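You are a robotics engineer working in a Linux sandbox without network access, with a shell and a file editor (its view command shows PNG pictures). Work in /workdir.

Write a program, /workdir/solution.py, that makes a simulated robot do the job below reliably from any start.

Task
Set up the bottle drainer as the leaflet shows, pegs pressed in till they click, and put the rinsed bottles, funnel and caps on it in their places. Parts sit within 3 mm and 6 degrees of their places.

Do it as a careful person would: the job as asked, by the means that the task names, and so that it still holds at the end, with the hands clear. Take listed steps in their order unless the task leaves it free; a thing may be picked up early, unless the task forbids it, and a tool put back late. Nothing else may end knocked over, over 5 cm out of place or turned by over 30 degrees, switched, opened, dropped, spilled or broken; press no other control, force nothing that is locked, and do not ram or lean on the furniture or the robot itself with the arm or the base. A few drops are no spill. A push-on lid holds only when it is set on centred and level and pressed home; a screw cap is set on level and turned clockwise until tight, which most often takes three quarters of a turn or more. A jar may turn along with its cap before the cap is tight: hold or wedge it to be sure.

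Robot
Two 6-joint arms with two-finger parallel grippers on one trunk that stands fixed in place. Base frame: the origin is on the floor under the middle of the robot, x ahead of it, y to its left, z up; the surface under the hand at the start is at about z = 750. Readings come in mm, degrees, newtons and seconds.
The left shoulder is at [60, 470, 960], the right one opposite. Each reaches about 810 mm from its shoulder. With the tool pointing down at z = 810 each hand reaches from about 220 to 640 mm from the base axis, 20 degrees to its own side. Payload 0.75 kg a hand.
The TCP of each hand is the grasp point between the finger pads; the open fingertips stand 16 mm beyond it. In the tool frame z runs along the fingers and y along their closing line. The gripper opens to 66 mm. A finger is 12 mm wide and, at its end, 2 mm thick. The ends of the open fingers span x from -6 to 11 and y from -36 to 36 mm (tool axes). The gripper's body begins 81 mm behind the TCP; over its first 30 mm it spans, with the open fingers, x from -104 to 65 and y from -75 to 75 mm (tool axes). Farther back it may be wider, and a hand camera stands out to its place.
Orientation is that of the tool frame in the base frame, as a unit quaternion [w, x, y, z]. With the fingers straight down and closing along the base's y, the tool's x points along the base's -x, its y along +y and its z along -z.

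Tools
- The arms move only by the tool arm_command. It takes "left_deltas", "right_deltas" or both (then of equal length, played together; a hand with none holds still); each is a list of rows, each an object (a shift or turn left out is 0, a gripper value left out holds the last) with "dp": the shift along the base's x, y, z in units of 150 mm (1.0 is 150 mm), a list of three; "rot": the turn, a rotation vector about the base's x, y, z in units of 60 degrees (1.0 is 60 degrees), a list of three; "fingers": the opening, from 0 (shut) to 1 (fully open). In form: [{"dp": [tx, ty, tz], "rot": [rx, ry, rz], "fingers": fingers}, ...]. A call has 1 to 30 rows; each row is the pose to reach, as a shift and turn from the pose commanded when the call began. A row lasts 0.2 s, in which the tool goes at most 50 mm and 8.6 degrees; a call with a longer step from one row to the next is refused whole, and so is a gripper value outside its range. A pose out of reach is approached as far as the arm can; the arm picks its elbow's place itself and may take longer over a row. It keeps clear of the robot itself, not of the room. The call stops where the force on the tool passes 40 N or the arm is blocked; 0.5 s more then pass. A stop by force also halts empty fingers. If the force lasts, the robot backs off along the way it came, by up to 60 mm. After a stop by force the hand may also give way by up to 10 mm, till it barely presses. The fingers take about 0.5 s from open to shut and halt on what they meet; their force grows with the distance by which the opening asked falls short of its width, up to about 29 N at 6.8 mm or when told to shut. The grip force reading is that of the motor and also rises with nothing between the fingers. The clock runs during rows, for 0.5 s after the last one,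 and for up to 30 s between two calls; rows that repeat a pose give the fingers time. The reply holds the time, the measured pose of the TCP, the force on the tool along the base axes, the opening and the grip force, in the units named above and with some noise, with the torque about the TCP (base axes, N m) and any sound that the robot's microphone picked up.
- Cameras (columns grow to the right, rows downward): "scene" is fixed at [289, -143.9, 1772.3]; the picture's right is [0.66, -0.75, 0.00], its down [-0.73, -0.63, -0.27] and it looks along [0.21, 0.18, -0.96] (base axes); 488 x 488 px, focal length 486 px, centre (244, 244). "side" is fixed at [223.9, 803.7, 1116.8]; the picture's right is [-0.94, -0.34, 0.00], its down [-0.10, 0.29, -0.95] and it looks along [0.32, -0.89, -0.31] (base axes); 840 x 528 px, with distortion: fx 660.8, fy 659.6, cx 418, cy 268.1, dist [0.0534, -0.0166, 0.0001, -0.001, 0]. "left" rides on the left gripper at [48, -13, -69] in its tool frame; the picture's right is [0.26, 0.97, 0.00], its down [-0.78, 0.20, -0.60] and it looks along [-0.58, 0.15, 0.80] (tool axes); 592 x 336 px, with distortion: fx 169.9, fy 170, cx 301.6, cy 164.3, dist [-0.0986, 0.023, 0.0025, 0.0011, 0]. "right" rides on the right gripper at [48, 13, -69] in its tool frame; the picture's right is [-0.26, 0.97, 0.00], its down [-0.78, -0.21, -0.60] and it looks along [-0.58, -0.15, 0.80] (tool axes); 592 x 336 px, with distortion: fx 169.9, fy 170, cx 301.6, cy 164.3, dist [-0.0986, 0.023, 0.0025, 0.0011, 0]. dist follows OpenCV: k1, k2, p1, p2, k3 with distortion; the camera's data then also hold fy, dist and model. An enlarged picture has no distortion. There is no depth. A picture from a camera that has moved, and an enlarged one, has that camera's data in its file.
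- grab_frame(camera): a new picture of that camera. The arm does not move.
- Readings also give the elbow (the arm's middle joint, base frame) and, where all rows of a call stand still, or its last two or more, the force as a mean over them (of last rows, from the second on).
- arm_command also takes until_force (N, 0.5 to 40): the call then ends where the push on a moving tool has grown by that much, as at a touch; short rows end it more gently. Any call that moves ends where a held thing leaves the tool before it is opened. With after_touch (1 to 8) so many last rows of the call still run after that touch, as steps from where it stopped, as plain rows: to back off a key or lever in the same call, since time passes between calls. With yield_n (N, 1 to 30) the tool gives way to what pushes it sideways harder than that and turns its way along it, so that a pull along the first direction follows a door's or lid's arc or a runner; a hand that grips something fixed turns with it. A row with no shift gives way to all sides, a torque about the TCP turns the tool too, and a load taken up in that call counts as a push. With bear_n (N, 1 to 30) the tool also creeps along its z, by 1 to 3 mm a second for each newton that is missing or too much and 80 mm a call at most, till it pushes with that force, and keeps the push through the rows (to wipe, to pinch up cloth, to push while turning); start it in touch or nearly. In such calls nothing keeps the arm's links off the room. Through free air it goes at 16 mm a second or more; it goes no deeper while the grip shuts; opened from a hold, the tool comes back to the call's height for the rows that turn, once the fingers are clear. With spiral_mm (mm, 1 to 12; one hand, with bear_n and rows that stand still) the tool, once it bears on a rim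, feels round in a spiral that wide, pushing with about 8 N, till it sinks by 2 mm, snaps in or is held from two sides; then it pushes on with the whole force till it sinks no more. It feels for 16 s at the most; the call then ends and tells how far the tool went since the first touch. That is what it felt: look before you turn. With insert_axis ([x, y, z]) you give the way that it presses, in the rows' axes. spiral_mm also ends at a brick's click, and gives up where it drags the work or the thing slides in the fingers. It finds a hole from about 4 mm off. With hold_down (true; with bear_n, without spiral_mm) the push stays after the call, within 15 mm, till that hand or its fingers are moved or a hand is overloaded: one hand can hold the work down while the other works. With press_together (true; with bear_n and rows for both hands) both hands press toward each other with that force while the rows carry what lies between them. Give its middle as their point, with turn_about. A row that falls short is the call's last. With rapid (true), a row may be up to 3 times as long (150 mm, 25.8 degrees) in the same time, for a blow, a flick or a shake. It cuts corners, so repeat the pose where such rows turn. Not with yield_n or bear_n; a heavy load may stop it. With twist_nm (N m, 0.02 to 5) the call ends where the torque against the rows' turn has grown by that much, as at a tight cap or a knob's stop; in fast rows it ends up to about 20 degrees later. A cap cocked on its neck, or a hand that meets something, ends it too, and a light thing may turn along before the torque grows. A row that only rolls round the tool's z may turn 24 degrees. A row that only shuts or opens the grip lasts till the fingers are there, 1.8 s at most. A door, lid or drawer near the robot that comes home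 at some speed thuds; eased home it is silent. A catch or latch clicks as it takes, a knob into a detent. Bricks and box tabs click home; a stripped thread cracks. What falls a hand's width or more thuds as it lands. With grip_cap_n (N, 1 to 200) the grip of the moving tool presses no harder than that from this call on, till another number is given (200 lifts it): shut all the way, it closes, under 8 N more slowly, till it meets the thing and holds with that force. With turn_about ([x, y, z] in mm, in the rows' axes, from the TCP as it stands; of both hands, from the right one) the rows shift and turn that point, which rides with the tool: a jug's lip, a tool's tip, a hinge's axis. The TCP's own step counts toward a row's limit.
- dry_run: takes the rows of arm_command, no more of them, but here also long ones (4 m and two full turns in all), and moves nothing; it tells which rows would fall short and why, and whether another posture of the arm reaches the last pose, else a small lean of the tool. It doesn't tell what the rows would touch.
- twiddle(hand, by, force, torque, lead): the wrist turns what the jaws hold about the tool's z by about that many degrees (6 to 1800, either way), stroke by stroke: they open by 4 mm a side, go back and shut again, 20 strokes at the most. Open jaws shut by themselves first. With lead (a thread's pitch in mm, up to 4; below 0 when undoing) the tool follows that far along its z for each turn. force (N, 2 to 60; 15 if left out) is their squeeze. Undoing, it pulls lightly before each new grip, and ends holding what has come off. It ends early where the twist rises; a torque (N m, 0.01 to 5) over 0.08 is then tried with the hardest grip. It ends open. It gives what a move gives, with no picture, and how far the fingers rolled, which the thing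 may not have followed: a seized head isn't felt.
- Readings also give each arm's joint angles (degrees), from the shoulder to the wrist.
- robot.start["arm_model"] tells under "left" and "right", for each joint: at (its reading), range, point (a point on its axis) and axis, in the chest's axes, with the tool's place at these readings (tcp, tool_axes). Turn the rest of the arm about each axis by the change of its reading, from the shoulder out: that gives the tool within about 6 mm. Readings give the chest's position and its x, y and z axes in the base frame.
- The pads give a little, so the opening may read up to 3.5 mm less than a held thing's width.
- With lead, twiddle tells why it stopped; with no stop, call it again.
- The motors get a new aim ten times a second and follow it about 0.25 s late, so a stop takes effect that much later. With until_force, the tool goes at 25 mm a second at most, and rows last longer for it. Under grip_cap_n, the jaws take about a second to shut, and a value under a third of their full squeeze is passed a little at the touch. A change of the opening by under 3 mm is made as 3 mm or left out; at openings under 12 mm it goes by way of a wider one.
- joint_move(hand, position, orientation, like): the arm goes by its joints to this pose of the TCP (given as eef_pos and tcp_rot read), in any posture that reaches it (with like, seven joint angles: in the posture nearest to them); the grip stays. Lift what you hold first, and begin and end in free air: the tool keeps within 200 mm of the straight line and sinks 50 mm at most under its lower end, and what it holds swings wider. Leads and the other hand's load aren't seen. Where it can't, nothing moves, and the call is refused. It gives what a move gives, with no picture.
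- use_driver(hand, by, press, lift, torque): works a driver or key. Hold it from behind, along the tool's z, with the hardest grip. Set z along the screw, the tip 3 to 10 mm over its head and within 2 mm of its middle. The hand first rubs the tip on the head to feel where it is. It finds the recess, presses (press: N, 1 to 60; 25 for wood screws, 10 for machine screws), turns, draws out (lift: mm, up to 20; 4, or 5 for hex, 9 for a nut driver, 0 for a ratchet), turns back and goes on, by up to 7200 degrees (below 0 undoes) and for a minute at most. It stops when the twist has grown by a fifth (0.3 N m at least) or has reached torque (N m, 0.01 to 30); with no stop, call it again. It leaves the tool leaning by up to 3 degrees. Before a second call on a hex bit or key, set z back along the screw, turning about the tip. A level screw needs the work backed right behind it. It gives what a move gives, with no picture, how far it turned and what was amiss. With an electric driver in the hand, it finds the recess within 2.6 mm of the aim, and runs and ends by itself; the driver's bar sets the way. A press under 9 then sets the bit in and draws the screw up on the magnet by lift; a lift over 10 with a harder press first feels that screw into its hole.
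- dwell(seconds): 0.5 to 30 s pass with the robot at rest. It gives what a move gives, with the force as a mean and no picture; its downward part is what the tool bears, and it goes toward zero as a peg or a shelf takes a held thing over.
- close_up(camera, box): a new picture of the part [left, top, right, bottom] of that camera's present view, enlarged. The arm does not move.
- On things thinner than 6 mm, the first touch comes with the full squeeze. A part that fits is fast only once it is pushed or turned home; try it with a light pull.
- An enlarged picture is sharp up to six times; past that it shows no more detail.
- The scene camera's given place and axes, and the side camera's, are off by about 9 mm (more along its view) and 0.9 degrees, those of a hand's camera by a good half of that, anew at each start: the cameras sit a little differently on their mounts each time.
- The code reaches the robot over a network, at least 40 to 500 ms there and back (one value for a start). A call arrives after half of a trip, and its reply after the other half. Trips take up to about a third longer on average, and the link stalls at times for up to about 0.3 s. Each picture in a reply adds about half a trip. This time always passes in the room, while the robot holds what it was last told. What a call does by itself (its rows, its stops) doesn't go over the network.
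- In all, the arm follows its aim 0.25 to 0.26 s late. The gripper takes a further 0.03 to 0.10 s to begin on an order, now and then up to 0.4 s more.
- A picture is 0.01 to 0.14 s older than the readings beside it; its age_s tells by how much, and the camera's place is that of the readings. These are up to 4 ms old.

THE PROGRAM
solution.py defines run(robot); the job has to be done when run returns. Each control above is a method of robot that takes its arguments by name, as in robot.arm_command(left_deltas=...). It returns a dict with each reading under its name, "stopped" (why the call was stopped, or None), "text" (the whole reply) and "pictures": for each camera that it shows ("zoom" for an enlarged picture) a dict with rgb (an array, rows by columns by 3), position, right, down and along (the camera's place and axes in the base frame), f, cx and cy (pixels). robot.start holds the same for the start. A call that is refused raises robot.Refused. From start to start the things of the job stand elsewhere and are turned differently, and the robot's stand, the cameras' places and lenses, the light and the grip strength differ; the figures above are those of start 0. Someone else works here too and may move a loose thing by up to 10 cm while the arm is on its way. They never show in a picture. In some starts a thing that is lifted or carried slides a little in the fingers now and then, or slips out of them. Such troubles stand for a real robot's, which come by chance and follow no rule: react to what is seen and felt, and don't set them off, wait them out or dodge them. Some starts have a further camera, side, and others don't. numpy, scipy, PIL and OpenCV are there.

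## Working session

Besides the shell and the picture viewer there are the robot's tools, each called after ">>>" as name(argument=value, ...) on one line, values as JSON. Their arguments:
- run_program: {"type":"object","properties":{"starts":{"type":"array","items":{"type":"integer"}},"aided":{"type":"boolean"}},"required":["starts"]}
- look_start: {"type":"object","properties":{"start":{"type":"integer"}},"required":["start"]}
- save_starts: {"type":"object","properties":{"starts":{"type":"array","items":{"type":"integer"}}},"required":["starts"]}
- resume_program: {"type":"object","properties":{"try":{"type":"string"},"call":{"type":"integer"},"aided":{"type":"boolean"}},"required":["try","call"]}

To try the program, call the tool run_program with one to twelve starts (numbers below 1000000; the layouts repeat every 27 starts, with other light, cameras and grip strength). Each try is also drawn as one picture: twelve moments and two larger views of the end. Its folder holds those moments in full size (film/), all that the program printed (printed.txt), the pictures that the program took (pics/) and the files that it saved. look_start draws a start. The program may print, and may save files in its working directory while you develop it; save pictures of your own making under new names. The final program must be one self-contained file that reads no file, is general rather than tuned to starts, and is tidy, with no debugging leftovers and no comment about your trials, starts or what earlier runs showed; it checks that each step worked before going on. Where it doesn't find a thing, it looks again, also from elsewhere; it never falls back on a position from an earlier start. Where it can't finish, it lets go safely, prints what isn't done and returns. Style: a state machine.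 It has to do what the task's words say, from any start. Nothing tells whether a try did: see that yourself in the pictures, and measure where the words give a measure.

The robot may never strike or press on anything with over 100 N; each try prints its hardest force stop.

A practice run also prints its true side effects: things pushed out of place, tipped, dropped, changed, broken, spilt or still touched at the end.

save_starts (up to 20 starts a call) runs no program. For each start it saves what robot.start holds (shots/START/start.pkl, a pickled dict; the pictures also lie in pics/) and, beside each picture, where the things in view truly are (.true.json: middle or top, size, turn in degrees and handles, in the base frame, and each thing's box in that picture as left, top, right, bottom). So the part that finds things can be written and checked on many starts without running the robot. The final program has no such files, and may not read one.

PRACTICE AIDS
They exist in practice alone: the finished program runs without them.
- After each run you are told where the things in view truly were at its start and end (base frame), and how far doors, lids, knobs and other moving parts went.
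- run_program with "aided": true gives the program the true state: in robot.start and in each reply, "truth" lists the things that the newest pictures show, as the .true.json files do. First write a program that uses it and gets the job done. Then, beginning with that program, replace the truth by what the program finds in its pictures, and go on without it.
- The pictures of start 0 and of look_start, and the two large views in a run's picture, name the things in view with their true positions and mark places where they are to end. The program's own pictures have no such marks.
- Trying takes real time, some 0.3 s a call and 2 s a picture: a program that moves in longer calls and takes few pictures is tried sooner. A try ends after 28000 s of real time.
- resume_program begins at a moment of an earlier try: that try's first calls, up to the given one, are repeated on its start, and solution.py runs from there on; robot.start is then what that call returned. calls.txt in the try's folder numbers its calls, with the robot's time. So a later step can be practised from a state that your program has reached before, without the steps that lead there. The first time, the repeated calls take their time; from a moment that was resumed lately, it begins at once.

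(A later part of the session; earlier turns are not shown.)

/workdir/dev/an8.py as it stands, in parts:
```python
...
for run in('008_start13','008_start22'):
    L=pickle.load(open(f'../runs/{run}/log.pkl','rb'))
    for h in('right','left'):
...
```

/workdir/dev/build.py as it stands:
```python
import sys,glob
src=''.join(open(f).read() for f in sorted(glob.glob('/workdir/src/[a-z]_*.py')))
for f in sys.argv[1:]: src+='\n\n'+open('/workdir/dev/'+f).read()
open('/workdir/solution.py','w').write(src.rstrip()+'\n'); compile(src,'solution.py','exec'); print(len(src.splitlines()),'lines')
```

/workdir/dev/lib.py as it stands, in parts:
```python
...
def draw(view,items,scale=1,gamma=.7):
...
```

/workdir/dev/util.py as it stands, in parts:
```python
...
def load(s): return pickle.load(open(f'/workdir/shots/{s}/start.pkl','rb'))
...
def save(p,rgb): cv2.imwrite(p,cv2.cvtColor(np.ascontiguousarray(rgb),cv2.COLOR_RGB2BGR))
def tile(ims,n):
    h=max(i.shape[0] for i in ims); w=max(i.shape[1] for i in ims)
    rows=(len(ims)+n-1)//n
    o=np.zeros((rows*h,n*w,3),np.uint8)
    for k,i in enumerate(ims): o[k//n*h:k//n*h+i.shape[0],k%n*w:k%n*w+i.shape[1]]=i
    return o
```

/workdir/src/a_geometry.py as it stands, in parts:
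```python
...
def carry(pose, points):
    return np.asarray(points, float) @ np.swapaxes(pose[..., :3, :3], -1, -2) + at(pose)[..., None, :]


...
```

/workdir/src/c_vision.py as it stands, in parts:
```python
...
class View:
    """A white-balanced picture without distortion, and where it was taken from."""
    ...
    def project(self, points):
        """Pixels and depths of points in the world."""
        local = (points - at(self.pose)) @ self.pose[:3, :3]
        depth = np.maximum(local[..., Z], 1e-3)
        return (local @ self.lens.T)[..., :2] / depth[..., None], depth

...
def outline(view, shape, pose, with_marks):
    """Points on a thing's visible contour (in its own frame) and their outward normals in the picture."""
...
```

```bash
cd /workdir; cat dev/sim.py dev/fake.py dev/lib.py dev/util.py dev/t5.py; python dev/build.py hooks.py exp4.py
```

```text
"""Kinematic stand-in for the simulator, for logic tests: python sim.py START (runs ../solution.py)"""
import sys,os,pickle,numpy as np,cv2,time
sys.path.insert(0,'/workdir/dev')
from fake import *
COL=dict(teal=(.25,.6,.61),green=(.33,.56,.29),orange=(.9,.5,.25),pink=(.85,.53,.62),purple=(.51,.37,.65),yellow=(.9,.75,.25),red=(.5,.17,.15),white=(1,1,1),grey=(.5,.5,.52))
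class Refused(Exception): pass
class Sim:
    Refused=Refused
    def __init__(s,start,events=()):
        st=load(start); s.start=st; s.rng=np.random.default_rng(start); s.room=Room(leaflet()); tr=truth(start)
        for k in range(27,2000000,27):
            if len(tr)>=16: break
        fill(s.room,tr); s.t=0; s.n=0; s.events=dict(events)
        f=[t for t in s.room.things if t.name=='funnel'][0].pose
        for t in s.room.things:
            if t.pose is None:
                off={'pink':(-8,149,17),'green':(-8,74,17),'yellow':(-163,149,15.5),'orange':(-163,74,15.5),'purple':(-163,-1,15.5)}.get(t.colour)
                rail=s.room.things[3].pose
                t.pose=f@shift(*off)@spin(Y,-90)@shift(0,0,-t.shape.top/2) if off else max([rail@shift(-66,y,0) for y in(96,48,0,-48,-96)],key=lambda p:min([norm(at(p)-at(o.pose)) for o in s.room.things if o.shape is CAP and o.pose is not None]+[99]))
        s.tray=level(s.room.things[3].pose,TRAY_RIM)@shift(-7,0,0); s.dark=level(f,TRAY_RIM)@shift(-78,75,0); s.holder=level(s.room.things[3].pose,770)@shift(62,0,0)
        s.arms={h:Arm(s,h) for h in('left','right')}
        for a in s.arms.values(): a.errors=s.rng.normal(size=15)*ARM_FREEDOM*.6; a.cmd=a.shoulder@links(a.q)[-1]
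        s.scene=camera_pose(st['pictures']['scene'])@twist(s.rng.normal(size=6)*[4,4,7,.5,.5,.5]); s.clicked=set(); s.deckgrip=None
    def reply(s,stopped=None,text=''):
        r=dict(stopped=stopped,time=s.t,text=text)
        for h,a in s.arms.items():
            T=a.shoulder@links(a.q)[-1]
            r.update({h+'_eef_pos':list(at(T)+s.rng.normal(size=3)*.1),h+'_tcp_rot':list(np.roll(Rotation.from_matrix(T[:3,:3]).as_quat(),1).round(3)),h+'_opening':a.opening,h+'_joint angles':list(np.insert(a.q*[-a.side,1,1,-a.side,1,-a.side],2,0).round(1)),h+'_ft_force':[0,0,0],h+'_wrist_torque':[0,0,0],h+'_finger_force':0})
        return r
    def step(s,a,T,fingers):
        qc=angles(inv(a.shoulder)@T); text=''
        if not np.isfinite(qc).all(): print('SIM out of reach',a.name); return ''
        mid=qc+sag(a.q); q=np.clip(a.q,mid-DEAD_BAND*.9,mid+DEAD_BAND*.9); t=a.held
        if t and t.shape.kind in('peg','rail'):
            rel=lambda q: at(inv(s.room.deck@t.place)@a.tool(q)@a.grip)
            if norm(rel(a.q)[:2])<6 and rel(q)[Z]<0:
                deep=-rel(q)[Z]; q=a.q+(q-a.q)*0; q=a.joints(shift(0,0,-rel(a.q)[Z]+.01)@a.tool())
                if deep>30 and t.name not in s.clicked: s.clicked.add(t.name); text='heard: a click'; print('SIM click',t.name,rel(q))
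        a.q=q
        if s.deckgrip and s.deckgrip[0] is a: s.room.deck=level(a.tool()@s.deckgrip[1],DECK)
        if t: t.pose=a.tool()@a.grip
        if fingers is not None:
            want=fingers*OPEN
            if (t and want>t.shape.width):
                a.held=None
                if not any(b.held is t for b in s.arms.values()): s.land(t)
            if s.deckgrip and s.deckgrip[0] is a and want>10: s.deckgrip=None
            if not a.held and want<a.opening:
                for o in s.room.things:
                    p=at(inv(s.room.pose(o))@a.tool()@shift(1.5,0,6))
                    if norm(p[:2])<7 and 0<p[Z]<o.shape.top+2 and want<o.shape.width<a.opening+1:
                        o.pose,o.seat=s.room.pose(o),None; a.held,a.grip=o,inv(a.tool())@o.pose; print('SIM grasp',o.name,p)
                p=at(inv(s.room.deck)@a.tool()@shift(1.5,0,12))
                if abs(p[X]+93)<6 and p[Z]<5 and want<10: s.deckgrip=(a,inv(a.tool())@s.room.deck)
            a.opening=a.held.shape.width-1.5 if a.held else 9 if s.deckgrip and s.deckgrip[0] is a else want
        g=clearances(s.room.solids(*[b.held for b in s.arms.values()]),a.balls(load=False,opening=a.opening+3)).min()
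        o=gap_between(s.arms['left'].balls(load=False),s.arms['right'].balls(load=False))
        if (g<-1 and not s.deckgrip) or o<2: print('SIM COLLISION',a.name,s.n,round(g,1),round(o,1),at(a.tool()))
        return text
    def land(s,t):
        for o in s.room.things:
            rel=inv(s.room.deck@o.place)@t.pose
            if o.shape is t.shape and norm(at(rel)[:2])<6 and at(rel)[Z]<60 and rel[Z,Z]>.9:
                t.seat=o.place@level(rel,0); print('SIM set',t.name,at(rel),'yaw %.1f tilt %.1f'%(yaw(rel),np.degrees(np.arccos(rel[Z,Z])))); return
        c=carry(t.pose,[t.shape.middle])[0]; R=attitudes(t.shape,TABLE)[0] if t.shape.kind!='peg' else shift(0,0,TABLE+6.5)@spin(Z,40)@spin(Y,-90)
        m=carry(R,[t.shape.middle])[0]; t.pose=shift(c[X]-m[X],c[Y]-m[Y],0)@R; print('SIM dropped',t.name,c)
    def arm_command(s,**k):
        h='left' if 'left_deltas' in k else 'right'; a=s.arms[h]; rows=k[h+'_deltas']; C=last=a.cmd; text=''; s.n+=1
        assert 1<=len(rows)<=30
        for r in rows:
            T=moved(C,np.r_[np.array(r['dp'])*150,np.array(r['rot'])*60]); d=change(last,T); last=T
            assert norm(d[:3])<=50 and norm(d[3:])<=8.6,d
            text+=s.step(a,T,r.get('fingers')); s.t+=.2
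        a.cmd=T; s.t+=.8
        if s.n in s.events: s.events[s.n](s)
        return s.reply(text=text)
    def joint_move(s,hand,position,orientation,like):
        a=s.arms[hand]; T=shift(position); T[:3,:3]=Rotation.from_quat(np.roll(orientation,-1)).as_matrix(); a.cmd=T; s.step(a,T,None); s.t+=2.5; return s.reply()
    def render(s,cam,box):
        p={k:v for k,v in s.start['pictures'][cam].items() if k not in('dist','rgb')}; H,W=s.start['pictures'][cam]['rgb'].shape[:2]
        if box is not None:
            assert box[0]>=0 and box[1]>=0 and box[2]<=W and box[3]<=H,box
            z=W/(box[2]-box[0]); p.update(f=p['f']*z,fy=p['f']*z,cx=(p['cx']-box[0])*z,cy=(p['cy']-box[1])*z)
        big=dict(p,f=p['f']*2,fy=p.get('fy',p['f'])*2,cx=p['cx']*2,cy=p['cy']*2,rgb=np.zeros((2*H,2*W,3),np.uint8))
        v=View(big,s.scene if cam=='scene' else s.arms[cam].camera(),1); im=v.raw; im[:]=np.array([.65,.44,.19])*210
        def hull(P,c):
            u,d=v.project(P)
            if (d>12).sum()>2: cv2.fillConvexPoly(im,cv2.convexHull(np.round(u[d>12]*16).astype(np.int32)),tuple(np.array(c)*210.),shift=4)
        D=s.room.deck; hull(carry(s.tray,PARTS_TRAY.corners),(.35,.48,.73)); hull(carry(s.dark,BOTTLE_TRAY.corners),(.25,.25,.26)); hull(carry(s.holder,HOLDER.corners),(.25,.25,.26))
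        hull(carry(D,np.r_[DRAINER.corners,DRAINER.corners-[0,0,25]]),(.5,.44,.4)); hull(carry(D,DRAINER.corners),(1,1,1)); a=np.arange(48)*np.pi/24; ring=np.c_[np.cos(a),np.sin(a),0*a]
        for h in HOLES:
            for r,c in((10.2,.45),(8,1),(4.4,.3)): hull(carry(D,h+r*ring),(c,)*3)
        for y in np.outer([1,-1],[27.8,41,54.2]).ravel(): hull(carry(D,grid(np.linspace(-39,87,20),[y-2,y+2],[0])),(.68,)*3)
        items=[(carry(s.room.pose(t),pc.corners),COL[t.colour] if t.shape is not CAP or cam=='scene' else(.8,.8,.8),t.shape is RAIL) for t in s.room.things for pc in t.shape.pieces]
        sph=grid([-1,0,1],[-1,0,1],[-1,0,1]); sph=sph[norm(sph)>0]; sph/=norm(sph)[:,None]
        items+=[(b[:3]+b[3]*sph,(.2,.2,.2),False) for x in s.arms.values() for b in x.balls(load=False) if norm(b[:3]-at(v.pose))>b[3]+25]
        for P,c,low in sorted(items,key=lambda i:-norm(i[0].mean(0)-at(v.pose))-150*i[2]): hull(P,c)
        p['rgb']=np.clip(cv2.GaussianBlur(cv2.resize(im,(W,H),interpolation=cv2.INTER_AREA),(0,0),.7)+s.rng.normal(size=(H,W,3))*2,0,255).astype(np.uint8); s.t+=.4; s.n+=1
        return p
    def grab_frame(s,camera): return dict(pictures={camera:s.render(camera,None)})
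    def close_up(s,camera,box): return dict(pictures={'zoom':s.render(camera,box)})
if __name__=='__main__':
    import importlib.util
    os.makedirs('/tmp/simrun',exist_ok=True); os.chdir('/tmp/simrun')
    spec=importlib.util.spec_from_file_location('solution','/workdir/solution.py'); m=importlib.util.module_from_spec(spec); spec.loader.exec_module(m)
    s=Sim(int(sys.argv[1])); t=time.time(); m.run(s)
    print('SIM end: time %.0f calls %d cpu %.0f; unplaced'%(s.t,s.n,time.time()-t),[t.name for t in s.room.things if t.seat is None])
    if '-e' in sys.argv:
        for a in s.arms.values(): print(a.name,a.errors)
from lib import *
class FakeRobot:
    def __init__(s,st): s.start=st
def truth_pose(t):
    n=t['name']; c=np.array(t['centre'],float); a=t['yaw']+90
    if n=='bottle drainer': return shift(c[0],c[1],DECK)@spin(Z,a)
    if 'bottle' in n:
        L=121 if('pink' in n or 'green' in n) else 85
        return shift(c)@spin(Z,a)@spin(Y,-90)@shift(0,0,-L/2)
    h={'cap rail':14.5,'rinsed cap':9,'small funnel':33,'long peg':60}[n]
    return shift(c-[0,0,h])@spin(Z,a)
def fill(room,tr):
    g=lambda n:[truth_pose(t) for t in tr if t['name']==n]
    room.deck=g('bottle drainer')[0]; rail=g('cap rail')[0]; caps=sorted(g('rinsed cap'),key=lambda p:-p[1,3]); H=level(rail,770)@shift(62,0,0); k=0
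    for t in room.things:
        if t.shape.kind=='peg': t.pose=H@shift(0,100-40*k,0); k+=1
        elif t.shape.kind=='rail': t.pose=rail
        elif t.shape.kind=='cap': t.pose=caps.pop(0) if caps else None
        elif t.shape.kind=='funnel': t.pose=g('small funnel')[0]
        else: t.pose=(g('rinsed '+t.name)+[None])[0]
    room.add_tray(PARTS_TRAY,rail@shift(-14,0,0)); room.furniture+=[s.placed(H) for s in HOLDER.solids]
    f=g('small funnel')[0]; room.add_tray(BOTTLE_TRAY,f@shift(-78,75,0)); room.add_backdrop()
import glob,pickle,time,sys,os,json
for f in sorted(glob.glob('/workdir/src/[a-z]_*.py')): exec(compile(open(f).read(),f,'exec'))
from util import load,truth,save,tile
np.set_printoptions(precision=2,suppress=True,linewidth=200)
def draw(view,items,scale=1,gamma=.7):
    im=(255*np.clip(view.rgb/1.1,0,1)**gamma).astype(np.uint8)
    im[view.hidden>0]=(im[view.hidden>0]*.7+[60,0,60]).astype(np.uint8)
    im=cv2.resize(im,None,fx=scale,fy=scale,interpolation=cv2.INTER_CUBIC)
    for shape,pose,col in items:
        P,n=outline(view,shape,pose,True)
        if not len(P): continue
        for u in (view.project(carry(pose,P))[0]+.5)*scale-.5: im[int(round(u[1])),int(round(u[0]))]=col
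    return im
import pickle, json, numpy as np, cv2, glob, os
def load(s): return pickle.load(open(f'/workdir/shots/{s}/start.pkl','rb'))
def truth(s):
    out=[]
    for f in sorted(glob.glob(f'/workdir/shots/{s}/pics/*.true.json')):
        for t in json.load(open(f))['things']:
            if not any(o['name']==t['name'] and o['centre']==t['centre'] for o in out): out.append(t)
    return out
def save(p,rgb): cv2.imwrite(p,cv2.cvtColor(np.ascontiguousarray(rgb),cv2.COLOR_RGB2BGR))
def tile(ims,n):
    h=max(i.shape[0] for i in ims); w=max(i.shape[1] for i in ims)
    rows=(len(ims)+n-1)//n
    o=np.zeros((rows*h,n*w,3),np.uint8)
    for k,i in enumerate(ims): o[k//n*h:k//n*h+i.shape[0],k%n*w:k%n*w+i.shape[1]]=i
    return o
from fake import *
for s in map(int,sys.argv[2:]):
  for pull in map(int,sys.argv[1].split(',')):
    st=load(s); room=Room(leaflet()); fill(room,truth(s)); R=FakeRobot(st); arms=[Arm(R,'right'),Arm(R,'left')]
    room.deck=shift(-pull,0,0)@room.deck; out=[]; t0=time.time()
    for t in room.things:
        if t.pose is None: out.append('?'); continue
        G,like=grips(t.shape); best=[]
        T={a:np.array([m.cost for m in room.takes(a,t)]) for a in arms}; SS={a:room.sets(a,t,G) for a in arms}; S={a:np.array([m.cost for m in SS[a]]) for a in arms}
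        d=[((T[a]+S[a]+like).min(),a.name[0],(T[a]+S[a]+like).argmin(),a) for a in arms]; c,n,i,a=min(d,key=lambda x:x[0])
        h=(T[arms[1]].min()+(S[arms[0]]+like).min())
        o=f'{n}{c:.1f}' if np.isfinite(c) else '-'
        if t.shape.kind=='funnel' and np.isfinite(c): o+=f'd{SS[a][i].drop:.0f}'
        if t.shape.kind in('bottle','funnel') and c>3: o+=f'/h{h:.1f}'
        out.append(o); t.seat=t.place
    print(s,at(room.deck)[:2],' '.join(out),'%.0fs'%(time.time()-t0),flush=True)
1233 lines
```

>>> run_program(starts=[13,7], aided=true)

```text
start 13: the program ran to its end; ended at 124 s after 78 calls; force stops 0; side effects: none; picture: runs/014_start13/film.png
truly, at the start (base frame, mm): bottle drainer middle [427.0, -9.0, 762.0], turned -93.0 degrees; cap rail middle [366.0, -294.0, 768.0], turned -90.0 degrees; rinsed pink bottle middle [462.0, 368.0, 771.0], turned -93.0 degrees; rinsed cap middle [300.0, -198.0, 763.0], turned -90.0 degrees; rinsed green bottle middle [458.0, 293.0, 771.0], turned -93.0 degrees; rinsed cap middle [300.0, -246.0, 763.0], turned -90.0 degrees; rinsed orange bottle middle [303.0, 301.0, 769.0], turned -93.0 degrees; rinsed cap middle [300.0, -294.0, 763.0], turned -90.0 degrees; rinsed purple bottle middle [300.0, 226.0, 769.0], turned -93.0 degrees; rinsed cap middle [300.0, -342.0, 763.0], turned -90.0 degrees; rinsed yellow bottle middle [307.0, 376.0, 769.0], turned -93.0 degrees; rinsed cap middle [300.0, -390.0, 763.0], turned -90.0 degrees; small funnel middle [462.0, 219.0, 787.0], turned -93.0 degrees; long peg middle [428.0, -194.0, 830.0], turned -90.0 degrees; long peg middle [428.0, -234.0, 830.0], turned -90.0 degrees; long peg middle [428.0, -274.0, 830.0], turned -90.0 degrees
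truly, at the end (base frame, mm): bottle drainer middle [427.0, -9.0, 762.0], turned -93.0 degrees; cap rail middle [366.0, -295.0, 768.0], turned -90.0 degrees; rinsed pink bottle middle [462.0, 368.0, 771.0], turned -93.0 degrees; rinsed cap middle [300.0, -199.0, 763.0], turned -90.0 degrees; rinsed green bottle middle [458.0, 293.0, 771.0], turned -93.0 degrees; rinsed cap middle [300.0, -247.0, 763.0], turned -90.0 degrees; rinsed orange bottle middle [303.0, 301.0, 769.0], turned -93.0 degrees; rinsed cap middle [300.0, -295.0, 763.0], turned -90.0 degrees; rinsed purple bottle middle [300.0, 226.0, 769.0], turned -93.0 degrees; rinsed cap middle [300.0, -343.0, 763.0], turned -90.0 degrees; rinsed yellow bottle middle [307.0, 376.0, 769.0], turned -93.0 degrees; rinsed cap middle [300.0, -391.0, 763.0], turned -90.0 degrees; small funnel middle [462.0, 219.0, 787.0], turned -93.0 degrees; long peg middle [428.0, -195.0, 830.0], turned -90.0 degrees; long peg middle [428.0, -235.0, 830.0], turned -90.0 degrees; long peg middle [480.0, -93.0, 830.0], turned -114.0 degrees
05 -0.07  0.25  0.08 -0.04  0.64  0.94]
[46 79] left [ 0.27  0.29 -0.34  1.41  2.31  2.11 -4.48 -0.93 -5.25  0.56  0.    0.14  0.04 -0.64 -0.63]
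[46 79] deck [426.62  -4.22 770.5 ] -2.355428016642426
[46 79] plan right long peg right 0.53 7
[47 87]     settle right 1 err [-1.22  0.32 -6.41 -0.43  0.72  0.51] q [  49.   13.  140. -110.   38.  150.]
[48 87]     fit#82 LONG_PEG teal ['right'] sup 0.89/193 [5.6  1.58 0.82 0.02 0.03 6.34]
[50 92]     settle right 2 err [-0.15  1.44  1.31  0.12 -0.17 -0.05] q [  43.   14.  140. -125.   35.  157.]
[53 95] == taken cpu 9
[53 95] opening 8.2
[55 102]     settle right 1 err [-0.68  1.82  3.51  0.41  0.13  0.59] q [ 58.  43.  79. -63.  60. 112.]
[57 102]     fit#83 DRAINER white ['left'] sup 1.00/527 [-1.64  0.59 -1.25 -0.12 -0.02  0.08]
[57 102]     fit#84 DRAINER white ['right'] sup 1.00/89 [ 1.46 -0.88 -0.27  0.04  0.03  0.03]
[57 102]     fit#85 LONG_PEG teal ['right', 'left'] sup 0.84/243 [ 1.63 -0.59 -2.51 -0.21 -0.3   1.3 ]
[57 102] == measured cpu 9
[62 109]     settle right 3 err [-0.22  0.03  0.37 -0.16 -0.09 -0.01] q [ 58.  45.  78. -63.  60. 112.]
[64 109]     fit#86 DRAINER white ['left'] sup 1.00/505 [-0.71  0.29 -1.46 -0.07 -0.01  0.01]
[64 109]     fit#87 DRAINER white ['right'] sup 0.75/91 [ 1.57 -0.89 -0.15  0.03 -0.02  0.02]
[64 109]     fit#88 LONG_PEG teal ['right', 'left'] sup 0.84/239 [ 0.33  0.13 -0.8   0.06 -0.29 -0.2 ]
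[64 109] == settled cpu 9
[64 109] rel [-0.02 -0.3  18.41 -0.32 -0.37  0.06]
[65 111] down [ 0.63  0.7   8.61 -0.02 -0.7   0.46] [-2.4, -4.5, 6.7]
[65 111] == down cpu 9
[66 112] press 4 [ 0.47  0.68  5.44  0.03 -0.39  0.47] [-1.7, -2.0, 11.0] 8.2
[67 114]   reply: heard: snap
[67 114] press 8 [-1.26 -0.09  0.29  0.02  0.16  0.49] [-2.6, -6.2, 12.0] 8.2
[68 115] press 12 [-1.21  0.13  0.08  0.06  0.19  0.55] [-1.9, -3.2, 18.4] 8.2
[69 116] press 16 [-1.06  0.57  0.08  0.17  0.21  0.68] [3.0, 3.0, 23.5] 8.2
[70 117] press 20 [-1.42  0.6  -0.77  0.28  0.47  0.66] [2.0, 1.4, 24.9] 8.2
[71 118] press 24 [-2.98 -0.47 -5.36  0.19  1.3   0.46] [0.1, -5.7, 26.9] 8.4
[72 120] press 28 [-4.62 -0.97 -9.92  0.24  1.79  0.43] [2.8, -1.0, 27.7] 8.6
[74 121] eased [ -4.25   0.14 -10.45   0.19   1.65   1.01] [2.1, 3.3, 0.0]
[75 122] open [ -4.25   0.14 -10.45   0.19   1.65   1.01]
[77 124]     fit#89 LONG_PEG teal ['left'] sup 0.89/192 [-1.63 -1.97 -1.33 -0.07 -1.35  0.14]
[78 124]     fit#90 LONG_PEG teal ['right'] sup 0.74/156 [ 0.6  -0.36  0.36  0.19  0.1   0.01]
[78 124] == placed cpu 10

start 7: the program ran to its end; ended at 126 s after 80 calls; force stops 0; side effects: none; picture: runs/014_start7/film.png
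truly, at the start (base frame, mm): bottle drainer middle [417.0, 41.0, 762.0], turned -91.0 degrees; cap rail middle [350.0, -253.0, 768.0], turned -91.0 degrees; rinsed pink bottle middle [462.0, 394.0, 771.0], turned -90.0 degrees; rinsed cap middle [285.0, -156.0, 763.0], turned -91.0 degrees; rinsed green bottle middle [462.0, 319.0, 771.0], turned -90.0 degrees; rinsed cap middle [284.0, -204.0, 763.0], turned -91.0 degrees; rinsed orange bottle middle [307.0, 319.0, 769.0], turned -90.0 degrees; rinsed cap middle [284.0, -252.0, 763.0], turned -91.0 degrees; rinsed purple bottle middle [307.0, 244.0, 769.0], turned -90.0 degrees; rinsed cap middle [460.0, -297.0, 759.0], turned 22.0 degrees; rinsed yellow bottle middle [307.0, 394.0, 769.0], turned -90.0 degrees; rinsed cap middle [282.0, -348.0, 763.0], turned -91.0 degrees; small funnel middle [470.0, 246.0, 787.0], turned -90.0 degrees; long peg middle [413.0, -154.0, 830.0], turned -91.0 degrees; long peg middle [413.0, -194.0, 830.0], turned -91.0 degrees; long peg middle [412.0, -234.0, 830.0], turned -91.0 degrees
truly, at the end (base frame, mm): bottle drainer middle [417.0, 41.0, 762.0], turned -91.0 degrees; cap rail middle [350.0, -253.0, 768.0], turned -91.0 degrees; rinsed pink bottle middle [462.0, 394.0, 771.0], turned -90.0 degrees; rinsed cap middle [285.0, -156.0, 763.0], turned -91.0 degrees; rinsed green bottle middle [462.0, 319.0, 771.0], turned -90.0 degrees; rinsed cap middle [284.0, -204.0, 763.0], turned -91.0 degrees; rinsed orange bottle middle [307.0, 319.0, 769.0], turned -90.0 degrees; rinsed cap middle [284.0, -252.0, 763.0], turned -91.0 degrees; rinsed purple bottle middle [307.0, 244.0, 769.0], turned -90.0 degrees; rinsed cap middle [460.0, -297.0, 759.0], turned 22.0 degrees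; rinsed yellow bottle middle [307.0, 394.0, 769.0], turned -90.0 degrees; rinsed cap middle [282.0, -348.0, 763.0], turned -91.0 degrees; small funnel middle [470.0, 246.0, 787.0], turned -90.0 degrees; long peg middle [413.0, -154.0, 830.0], turned -91.0 degrees; long peg middle [413.0, -194.0, 830.0], turned -91.0 degrees; long peg middle [471.0, -42.0, 830.0], turned -87.0 degrees
7   0.37  0.26  0.26  0.14  1.43  1.53]
[47 78] left [-1.79  0.09 -0.15  4.56 -0.08  1.11 -4.69 -1.2  -7.8  -0.16  0.34  0.36 -0.14 -1.43  0.31]
[47 78] deck [414.07  41.1  770.5 ] -1.0562883688535365
[47 78] plan right long peg right 0.35 8
[49 86]     settle right 2 err [-0.64 -0.59 -5.59 -0.56  0.61  0.27] q [  59.   21.  137. -104.   50.  153.]
[50 86]     fit#82 LONG_PEG teal ['right'] sup 0.90/194 [-1.05  0.24  0.29 -0.01  0.07 -7.81]
[51 88]     settle right 1 err [-0.24  0.6   0.04  0.05 -0.09  0.01] q [ 60.  24. 130. -94.  53. 149.]
[54 92] == taken cpu 8
[54 92] opening 6.9
[56 101]     settle right 1 err [ 0.76  0.33  5.19  0.49 -0.41  0.25] q [ 61.  43.  83. -77.  50. 114.]
[58 101]     fit#83 DRAINER white ['left'] sup 0.99/549 [-3.4  -0.18 -0.03  0.32  0.13 -0.37]
[58 101]     fit#84 DRAINER white ['right'] sup 1.00/27 [ 0.3   1.04 -0.15 -0.1   0.02  0.21]
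[58 101]     fit#85 LONG_PEG teal ['right', 'left'] sup 0.70/242 [ 2.31  0.09 -6.01 -0.01  0.74 -0.16]
[58 101] == measured cpu 9
[64 111]     settle right 4 err [-0.9   0.82  0.95  0.03 -0.17  0.23] q [ 61.  46.  83. -79.  51. 116.]
[66 111]     fit#86 DRAINER white ['left'] sup 0.99/511 [-0.74  0.21 -0.2   0.4   0.13  0.01]
[66 111]     fit#87 DRAINER white ['right'] sup 0.88/49 [ 1.22  0.52 -0.44 -0.06  0.01  0.24]
[66 111]     fit#88 LONG_PEG teal ['right', 'left'] sup 0.75/237 [ 0.24  0.15 -0.67  0.03 -0.2  -0.2 ]
[66 111] == settled cpu 9
[66 111] rel [-0.57  0.56 19.03 -0.15 -0.36  0.29]
[67 113] down [ 0.23  1.65  8.72 -0.03 -0.51  0.15] [-7.8, -10.9, 9.0]
[67 113] == down cpu 9
[68 114] press 4 [ 0.32  1.89  5.63  0.18 -0.11  0.26] [-3.8, -5.4, 11.3] 6.3
[69 115] press 8 [ 0.35  1.86  4.43  0.13 -0.02  0.32] [-2.9, -4.5, 13.9] 6.3
[70 116]   reply: heard: snap
[70 116] press 12 [-0.33  1.56  0.23  0.18  0.43  0.3 ] [-1.9, -4.6, 17.2] 6.2
[71 118] press 16 [-0.19  1.91  0.04  0.46  0.52  0.22] [0.8, 1.1, 22.4] 6.2
[72 119] press 20 [ 0.62  1.94 -0.47  0.33  0.68  0.53] [0.8, -0.9, 26.4] 6.2
[73 120] press 24 [-0.59  1.25 -4.81  0.71  1.28  0.57] [3.3, 0.9, 24.3] 6.0
[74 121] press 28 [ -2.87   0.38 -10.49   0.68   2.05   0.48] [7.6, 5.9, 27.6] 5.7
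[76 123] eased [-2.41  0.11 -9.97  0.5   1.96  0.67] [1.6, 1.6, 1.0]
[77 124] open [ -2.91   0.73 -10.49   0.59   2.14   0.81]
[79 125]     fit#89 LONG_PEG teal ['left'] sup 0.85/192 [-2.05 -1.54 -0.72  0.07 -1.44 -0.18]
[80 125]     fit#90 LONG_PEG teal ['right'] sup 0.79/140 [ 1.35 -0.11  0.01  0.18 -0.11  0.04]
[80 125] == placed cpu 9
```

View /workdir/runs/014_start13/film.png

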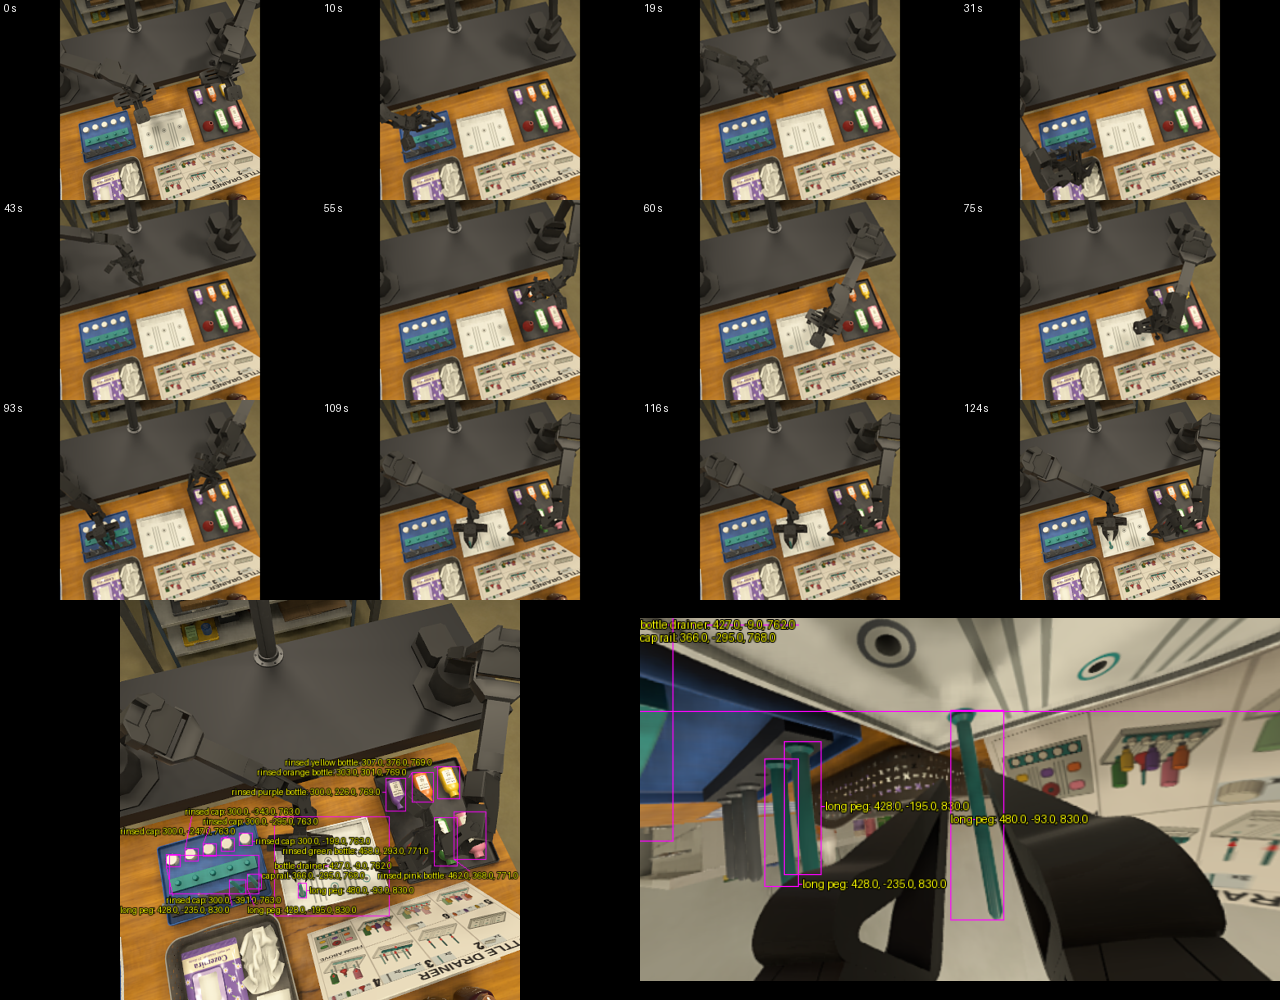

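```bash
cd /workdir; grep -v "fit#" runs/014_start13/printed.txt | head -40; grep "fit#" runs/014_start13/printed.txt | head -82 | cut -c1-130 | awk 'NR<=60' ; ls runs/014_start13
```

```text
[6 5] == surveyed cpu 3
[6 5] left long peg [ 410.98 -187.85  830.  ]
[6 5] middle long peg [ 410.69 -227.85  830.  ]
[6 5] right long peg [ 410.4  -267.85  830.  ]
[6 5] cap rail [ 348.95 -287.8   766.46]
[6 5] left short peg [ 410.12 -307.85  813.  ]
[6 5] middle short peg [ 409.83 -347.84  813.  ]
[6 5] right short peg [ 409.54 -387.84  813.  ]
[6 5] funnel [450.09 226.94 787.49]
[6 5] green bottle [446.82 301.   771.9 ]
[6 5] pink bottle [451.1  375.85 771.82]
[6 5] purple bottle [287.36 235.62 769.53]
[6 5] orange bottle [291.27 310.69 769.78]
[6 5] yellow bottle [295.03 385.77 769.33]
[6 5] cap 1 [ 282.86 -334.3   762.82]
[6 5] cap 2 [ 283.12 -285.99  762.73]
[6 5] cap 3 [ 283.97 -189.64  762.78]
[6 5] cap 4 [ 282.47 -382.46  762.72]
[6 5] cap 5 [ 283.53 -237.82  762.75]
[46 79] == calibrated cpu 8
[46 79] right [ 0.01  0.23 -0.36  1.39 -0.56 -3.53 -1.   -6.56 -0.05 -0.07  0.25  0.08 -0.04  0.64  0.94]
[46 79] left [ 0.27  0.29 -0.34  1.41  2.31  2.11 -4.48 -0.93 -5.25  0.56  0.    0.14  0.04 -0.64 -0.63]
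[46 79] deck [426.62  -4.22 770.5 ] -2.355428016642426
[46 79] plan right long peg right 0.53 7
[47 87]     settle right 1 err [-1.22  0.32 -6.41 -0.43  0.72  0.51] q [  49.   13.  140. -110.   38.  150.]
[50 92]     settle right 2 err [-0.15  1.44  1.31  0.12 -0.17 -0.05] q [  43.   14.  140. -125.   35.  157.]
[53 95] == taken cpu 9
[53 95] opening 8.2
[55 102]     settle right 1 err [-0.68  1.82  3.51  0.41  0.13  0.59] q [ 58.  43.  79. -63.  60. 112.]
[57 102] == measured cpu 9
[62 109]     settle right 3 err [-0.22  0.03  0.37 -0.16 -0.09 -0.01] q [ 58.  45.  78. -63.  60. 112.]
[64 109] == settled cpu 9
[64 109] rel [-0.02 -0.3  18.41 -0.32 -0.37  0.06]
[65 111] down [ 0.63  0.7   8.61 -0.02 -0.7   0.46] [-2.4, -4.5, 6.7]
[65 111] == down cpu 9
[66 112] press 4 [ 0.47  0.68  5.44  0.03 -0.39  0.47] [-1.7, -2.0, 11.0] 8.2
[67 114]   reply: heard: snap
[67 114] press 8 [-1.26 -0.09  0.29  0.02  0.16  0.49] [-2.6, -6.2, 12.0] 8.2
[68 115] press 12 [-1.21  0.13  0.08  0.06  0.19  0.55] [-1.9, -3.2, 18.4] 8.2
[69 116] press 16 [-1.06  0.57  0.08  0.17  0.21  0.68] [3.0, 3.0, 23.5] 8.2
[3 5]     fit#0 DRAINER white ['scene'] sup 1.00/568 [-0.8   1.1   2.09  0.44  0.32  0.7 ]
[3 5]     fit#1 DRAINER white ['scene'] sup 1.00/568 [-0.72 -1.7   2.1   0.45  0.3  -3.29]
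[3 5]     fit#2 DRAINER white ['scene'] sup 1.00/568 [-0.87  1.04  2.09  0.44  0.33  4.7 ]
[4 5]     fit#3 DRAINER white ['scene'] sup 1.00/568 [-0.13  0.01 -0.65  0.17  0.02 -0.01]
[6 5]     fit#4 BOTTLE_TRAY black ['scene'] sup 0.94/160 [-0.18  1.68 -1.05 -0.4   0.3  -0.34]
[6 5]     fit#5 BOTTLE_TRAY black ['scene'] sup 0.94/160 [-0.18  1.68 -1.06 -0.39  0.31  2.66]
[6 5]     fit#6 BOTTLE_TRAY black ['scene'] sup 0.94/160 [-0.18  1.68 -1.06 -0.4   0.29 -3.34]
[6 5]     fit#7 BOTTLE_TRAY black ['scene'] sup 0.94/160 [-0.18  1.68 -1.05 -0.38  0.32  5.66]
[6 5]     fit#8 PARTS_TRAY blue ['scene'] sup 0.95/160 [-3.45 -2.36 -4.95 -0.01 -0.66 -0.35]
[6 5]     fit#9 PARTS_TRAY blue ['scene'] sup 0.93/160 [-1.46 -1.93 -2.29  0.43  0.26  2.47]
[6 5]     fit#10 PARTS_TRAY blue ['scene'] sup 0.95/160 [-3.45 -2.36 -4.95  0.   -0.66 -3.35]
[6 5]     fit#11 PARTS_TRAY blue ['scene'] sup 0.93/160 [-1.46 -1.93 -2.31  0.43  0.25  5.47]
[6 5]     fit#12 HOLDER black ['scene'] sup 0.86/160 [ 1.81  0.34 -0.26  0.05  0.27 -0.06]
[6 5]     fit#13 CAP white ['scene'] sup 0.98/85 [ 0.17  0.09 -0.18 -0.03 -0.    6.31]
[6 5]     fit#14 CAP white ['scene'] sup 0.96/85 [ 0.43  0.4  -0.27 -0.02  0.01 -8.87]
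[6 5]     fit#15 CAP white ['scene'] sup 0.86/85 [ 0.79  0.93 -0.28 -0.03 -0.    8.41]
[6 5]     fit#16 CAP white ['scene'] sup 0.86/85 [ 0.84  0.57 -0.25 -0.    0.01 -8.  ]
[6 5]     fit#17 CAP white ['scene'] sup 0.89/85 [ 0.28 -0.25 -0.22 -0.04  0.01 -7.62]
[6 5]     fit#18 CAP white ['scene'] sup 0.39/85 [-0.57 -0.88 -0.02 -0.05  0.    0.43]
[6 5]     fit#19 CAP white ['scene'] sup 0.35/85 [-0.43  1.69 -0.02 -0.04 -0.02  0.04]
[6 5]     fit#20 CAP white ['scene'] sup 0.47/85 [ 1.14  0.83 -0.02 -0.05 -0.01  0.11]
[6 5]     fit#21 RAIL teal ['scene'] sup 0.59/160 [ 0.26  0.03 -2.04  0.17  0.03 -0.44]
[6 5]     fit#22 RAIL teal ['scene'] sup 0.59/160 [ 0.26  0.03 -2.04  0.17  0.03 -0.44]
[6 5]     fit#23 RAIL teal ['scene'] sup 0.15/160 [-1.14  0.06 -0.41  0.03  0.01 -2.55]
[6 5]     fit#24 RAIL teal ['scene'] sup 0.15/160 [-1.14  0.06 -0.41  0.03  0.01 -2.55]
[6 5]     fit#25 FUNNEL red ['scene'] sup 0.98/128 [ 2.81 -1.57  0.49 -0.08  0.07  4.6 ]
[6 5]     fit#26 BIG_BOTTLE green ['scene'] sup 0.80/192 [ 0.45 -1.76  0.9   0.08  0.03 -3.34]
[6 5]     fit#27 BIG_BOTTLE green ['scene'] sup 0.30/191 [-0.53  3.51  0.47  0.01 -0.01 -7.45]
[6 5]     fit#28 BIG_BOTTLE green ['scene'] sup 0.55/193 [ 1.34  0.14  1.29  0.04  0.01 -3.46]
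[6 5]     fit#29 BIG_BOTTLE green ['scene'] sup 0.36/191 [-1.59  4.5   0.65  0.01 -0.02 -8.81]
[6 5]     fit#30 BIG_BOTTLE pink ['scene'] sup 0.86/190 [ 0.69 -1.53  0.82  0.11  0.03 -3.51]
[6 5]     fit#31 BIG_BOTTLE pink ['scene'] sup 0.33/192 [-0.11  3.51  0.07  0.01 -0.02 -5.52]
[6 5]     fit#32 BIG_BOTTLE pink ['scene'] sup 0.28/192 [ 0.16 -2.1  -0.11  0.    0.03 -3.95]
[6 5]     fit#33 BIG_BOTTLE pink ['scene'] sup 0.85/192 [ -1.28   8.45   1.06   0.1    0.07 -15.43]
[6 5]     fit#34 SMALL_BOTTLE purple ['scene'] sup 0.93/186 [ 1.59 -0.82  0.03  0.    0.02 -3.29]
[6 5]     fit#35 SMALL_BOTTLE purple ['scene'] sup 0.92/185 [ 1.56 -0.86  0.01  0.    0.01  8.52]
[6 5]     fit#36 SMALL_BOTTLE purple ['scene'] sup 0.42/187 [-0.65  2.69 -0.59 -0.   -0.01 -2.14]
[6 5]     fit#37 SMALL_BOTTLE purple ['scene'] sup 0.51/186 [ 2.05  0.71 -0.23  0.01 -0.   -1.26]
[6 5]     fit#38 SMALL_BOTTLE orange ['scene'] sup 0.96/185 [ 1.25 -0.84  0.28  0.04  0.05 -3.41]
[6 5]     fit#39 SMALL_BOTTLE orange ['scene'] sup 0.50/182 [-0.59  4.02 -0.09  0.   -0.01 -2.49]
[6 5]     fit#40 SMALL_BOTTLE orange ['scene'] sup 0.28/185 [-2.57  2.5  -0.06 -0.    0.   -0.63]
[6 5]     fit#41 SMALL_BOTTLE orange ['scene'] sup 0.30/184 [ 0.25 -0.8  -0.25 -0.    0.01 -4.31]
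[6 5]     fit#42 SMALL_BOTTLE yellow ['scene'] sup 0.20/107 [ 0.26  6.68  0.21 -0.01 -0.03 12.79]
[6 5]     fit#43 SMALL_BOTTLE yellow ['scene'] sup 0.36/111 [-0.99  9.04  0.32 -0.   -0.03 11.28]
[6 5]     fit#44 SMALL_BOTTLE yellow ['scene'] sup 0.45/187 [-0.65  4.83 -0.17 -0.   -0.01 -2.38]
[6 5]     fit#45 SMALL_BOTTLE yellow ['scene'] sup 0.34/116 [ 2.34  9.1   0.31 -0.    0.   -0.55]
[9 11]     fit#46 DRAINER white ['right'] sup 1.00/554 [ 8.28  5.03 -6.14 -1.02  2.69 -0.3 ]
[9 11]     fit#47 DRAINER white ['right'] sup 1.00/554 [ 5.8   7.32 -6.14 -0.92  2.73 -4.29]
[9 11]     fit#48 DRAINER white ['right'] sup 1.00/554 [ 4.36 10.88 -6.13 -1.11  2.66  3.7 ]
[12 15]     fit#49 DRAINER white ['right'] sup 1.00/531 [ 1.04  0.13  2.18 -0.01 -0.11 -0.11]
[12 15]     fit#50 DRAINER white ['right'] sup 1.00/531 [ 3.86  0.52  2.19 -0.   -0.11  3.89]
[12 15]     fit#51 DRAINER white ['right'] sup 1.00/531 [ 1.13  2.91  2.18 -0.01 -0.11 -4.11]
[15 20]     fit#52 DRAINER white ['right'] sup 1.00/510 [ 1.59  2.52 -2.06 -0.69 -0.05 -0.69]
[15 20]     fit#53 DRAINER white ['right'] sup 1.00/510 [ 4.24  2.91 -2.06 -0.69 -0.07  3.31]
[15 20]     fit#54 DRAINER white ['right'] sup 1.00/510 [ 1.65 -0.45 -2.06 -0.7  -0.03 -4.69]
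[18 25]     fit#55 DRAINER white ['right'] sup 1.00/556 [ 0.4  -1.57  0.07  0.33 -0.11  0.01]
[18 25]     fit#56 DRAINER white ['right'] sup 1.00/556 [ 3.23  1.17  0.07  0.33 -0.12 -3.99]
[18 25]     fit#57 DRAINER white ['right'] sup 1.00/556 [ 3.03  1.6   0.08  0.33 -0.1   4.01]
[21 31]     fit#58 DRAINER white ['right'] sup 1.00/553 [-0.06 -0.14  0.24 -0.07 -0.06 -0.09]
[21 31]     fit#59 DRAINER white ['right'] sup 1.00/553 [-0.07 -0.13  0.24 -0.07 -0.06 -4.09]
calls.txt
film
film.png
log.pkl
pics
printed.txt
solution.py
```

```bash
cd /workdir/dev; cat > logv.py <<'EOF'
"""python logv.py RUN f82 f85 v30 ... : draws fits (f) or plain views (v) of a run's log into v/log.png"""
from lib import *
def getlog(run):
    d=glob.glob(f'/workdir/runs/{run}*')[0] if not os.path.isdir(run) else run
    return pickle.load(open(d+'/log.pkl','rb'))
def mkview(L,i,pose=None,hidden=None,white=(212,212,192)):
    d=L['views'][i]; v=View.__new__(View); v.raw=cv2.imdecode(d['jpg'],1); v.lens=d['lens']; v.pose=d['pose'] if pose is None else pose
    v.rgb=(v.raw/np.asarray(white)).astype(np.float32); v.size=np.array(v.raw.shape[1::-1]); v.camera=d['camera']
    v.hidden=np.zeros(v.raw.shape[:2],np.uint8) if hidden is None else cv2.imdecode(hidden,0); return v
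def fitviews(L,k): return [mkview(L,*x) for x in L['fits'][k]['views']]
def crop(im,v,shape,pose,scale,m=25):
    u,d=v.project(carry(pose,shape.corners)); u=u[d>12]*scale
    if not len(u): return im
    lo=np.clip(u.min(0)-m*scale,0,np.array(im.shape[1::-1])-20).astype(int); hi=np.maximum(np.clip(u.max(0)+m*scale,0,im.shape[1::-1]).astype(int),lo+20); return im[lo[1]:hi[1],lo[0]:hi[0]]
def fitsize(im,W=640,H=480):
    s=min(W/im.shape[1],H/im.shape[0]); return cv2.resize(im,None,fx=s,fy=s,interpolation=cv2.INTER_AREA if s<1 else cv2.INTER_CUBIC)
def dots(im,v,shape,pose,scale,col):
    P,n=outline(v,shape,pose,True)
    if len(P):
        for u in (v.project(carry(pose,P))[0]+.5)*scale-.5: cv2.circle(im,(int(round(u[0])),int(round(u[1]))),0 if scale<2 else 1,col,-1)
def show(v,shape,poses,label='',whole=False,W=640,H=480):
    u,d=v.project(carry(poses[0][0],shape.corners)); u=np.clip(u[d>12],0,v.size)
    ext=v.size if whole or not len(u) else np.minimum(np.ptp(u,axis=0)+50,v.size); s=min(W/ext[0],H/ext[1],4)
    im=draw(v,[],s)
    for p,c in poses: dots(im,v,shape,p,s,c)
    if not whole: im=crop(im,v,shape,poses[0][0],s)
    im=np.ascontiguousarray(im[:H,:W]); cv2.putText(im,label,(3,14),0,.5,(255,255,0),1); return im
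if __name__=='__main__':
    L=getlog(sys.argv[1]); ims=[]; args=[a for a in sys.argv[2:] if a[0]!='-']; n=2 if len(args)<=3 else 3; W,H=(640,440) if n==2 else (500,380)
    for a in args:
        k=int(a[1:])
        if a[0] in 'fF':
            f=L['fits'][k]; sh=globals()[f['shape']]
            for v in fitviews(L,k): ims.append(show(v,sh,[(f['pose'],(255,0,0))]+([(f['guess'],(0,0,255))] if '-g' in sys.argv else []),f'{a} {v.camera} {f["support"]:.2f}',a[0]=='F',W,H))
        else:
            v=mkview(L,k); im=fitsize(draw(v,[]),W,H); cv2.putText(im,f'{a} n{L["views"][k]["n"]} {v.camera}',(3,14),0,.5,(255,255,0),1); ims.append(im)
    save('/workdir/v/log.png',tile(ims,min(n,len(ims)))); print(len(L['views']),'views',len(L['fits']),'fits')
EOF
python logv.py 014_start13 f82 F88 f89 f90; python - <<'EOF'
import sys; sys.path.insert(0,'/workdir/dev')
from logv import *
L=getlog('014_start13'); print([(i,v['n'],v['camera']) for i,v in enumerate(L['views'])])
EOF
```

```text
26 views 91 fits
[(0, 3, 'scene'), (1, 4, 'scene'), (2, 5, 'scene'), (3, 6, 'scene'), (4, 9, 'right'), (5, 12, 'right'), (6, 15, 'right'), (7, 18, 'right'), (8, 21, 'right'), (9, 26, 'right'), (10, 31, 'left'), (11, 34, 'left'), (12, 37, 'left'), (13, 40, 'left'), (14, 43, 'left'), (15, 46, 'left'), (16, 48, 'right'), (17, 56, 'left'), (18, 57, 'right'), (19, 58, 'left'), (20, 59, 'right'), (21, 63, 'left'), (22, 64, 'right'), (23, 73, 'left'), (24, 77, 'left'), (25, 78, 'right')]
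```

View /workdir/v/log.png

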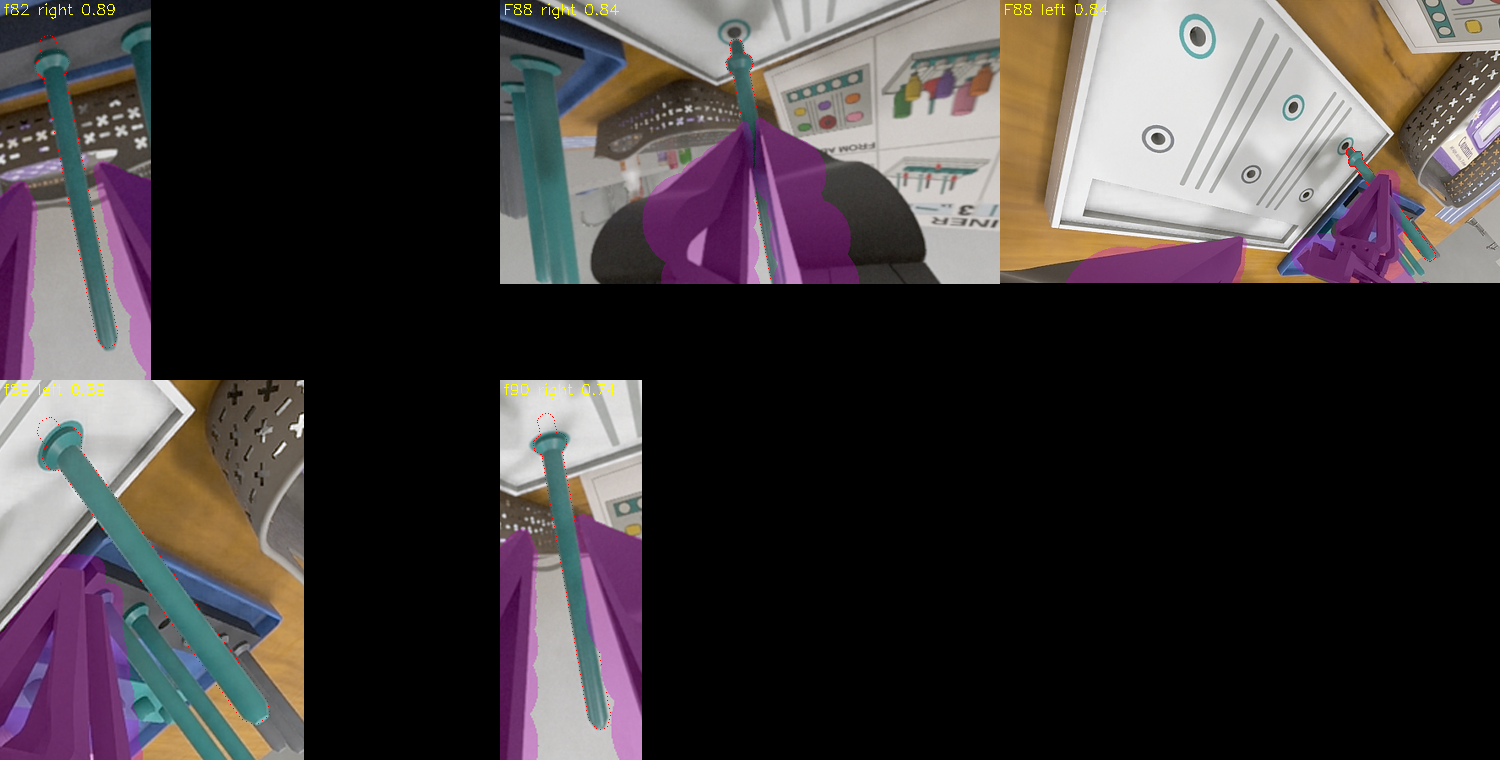

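```bash
cd /workdir/dev; python - <<'EOF'
from logv import *
L=getlog('014_start13')
ims=[draw(mkview(L,i),[],1.2) for i in (19,20,23,24)]
save('/workdir/v/log.png',tile(ims,2))
EOF
```

```text
(no output)
```

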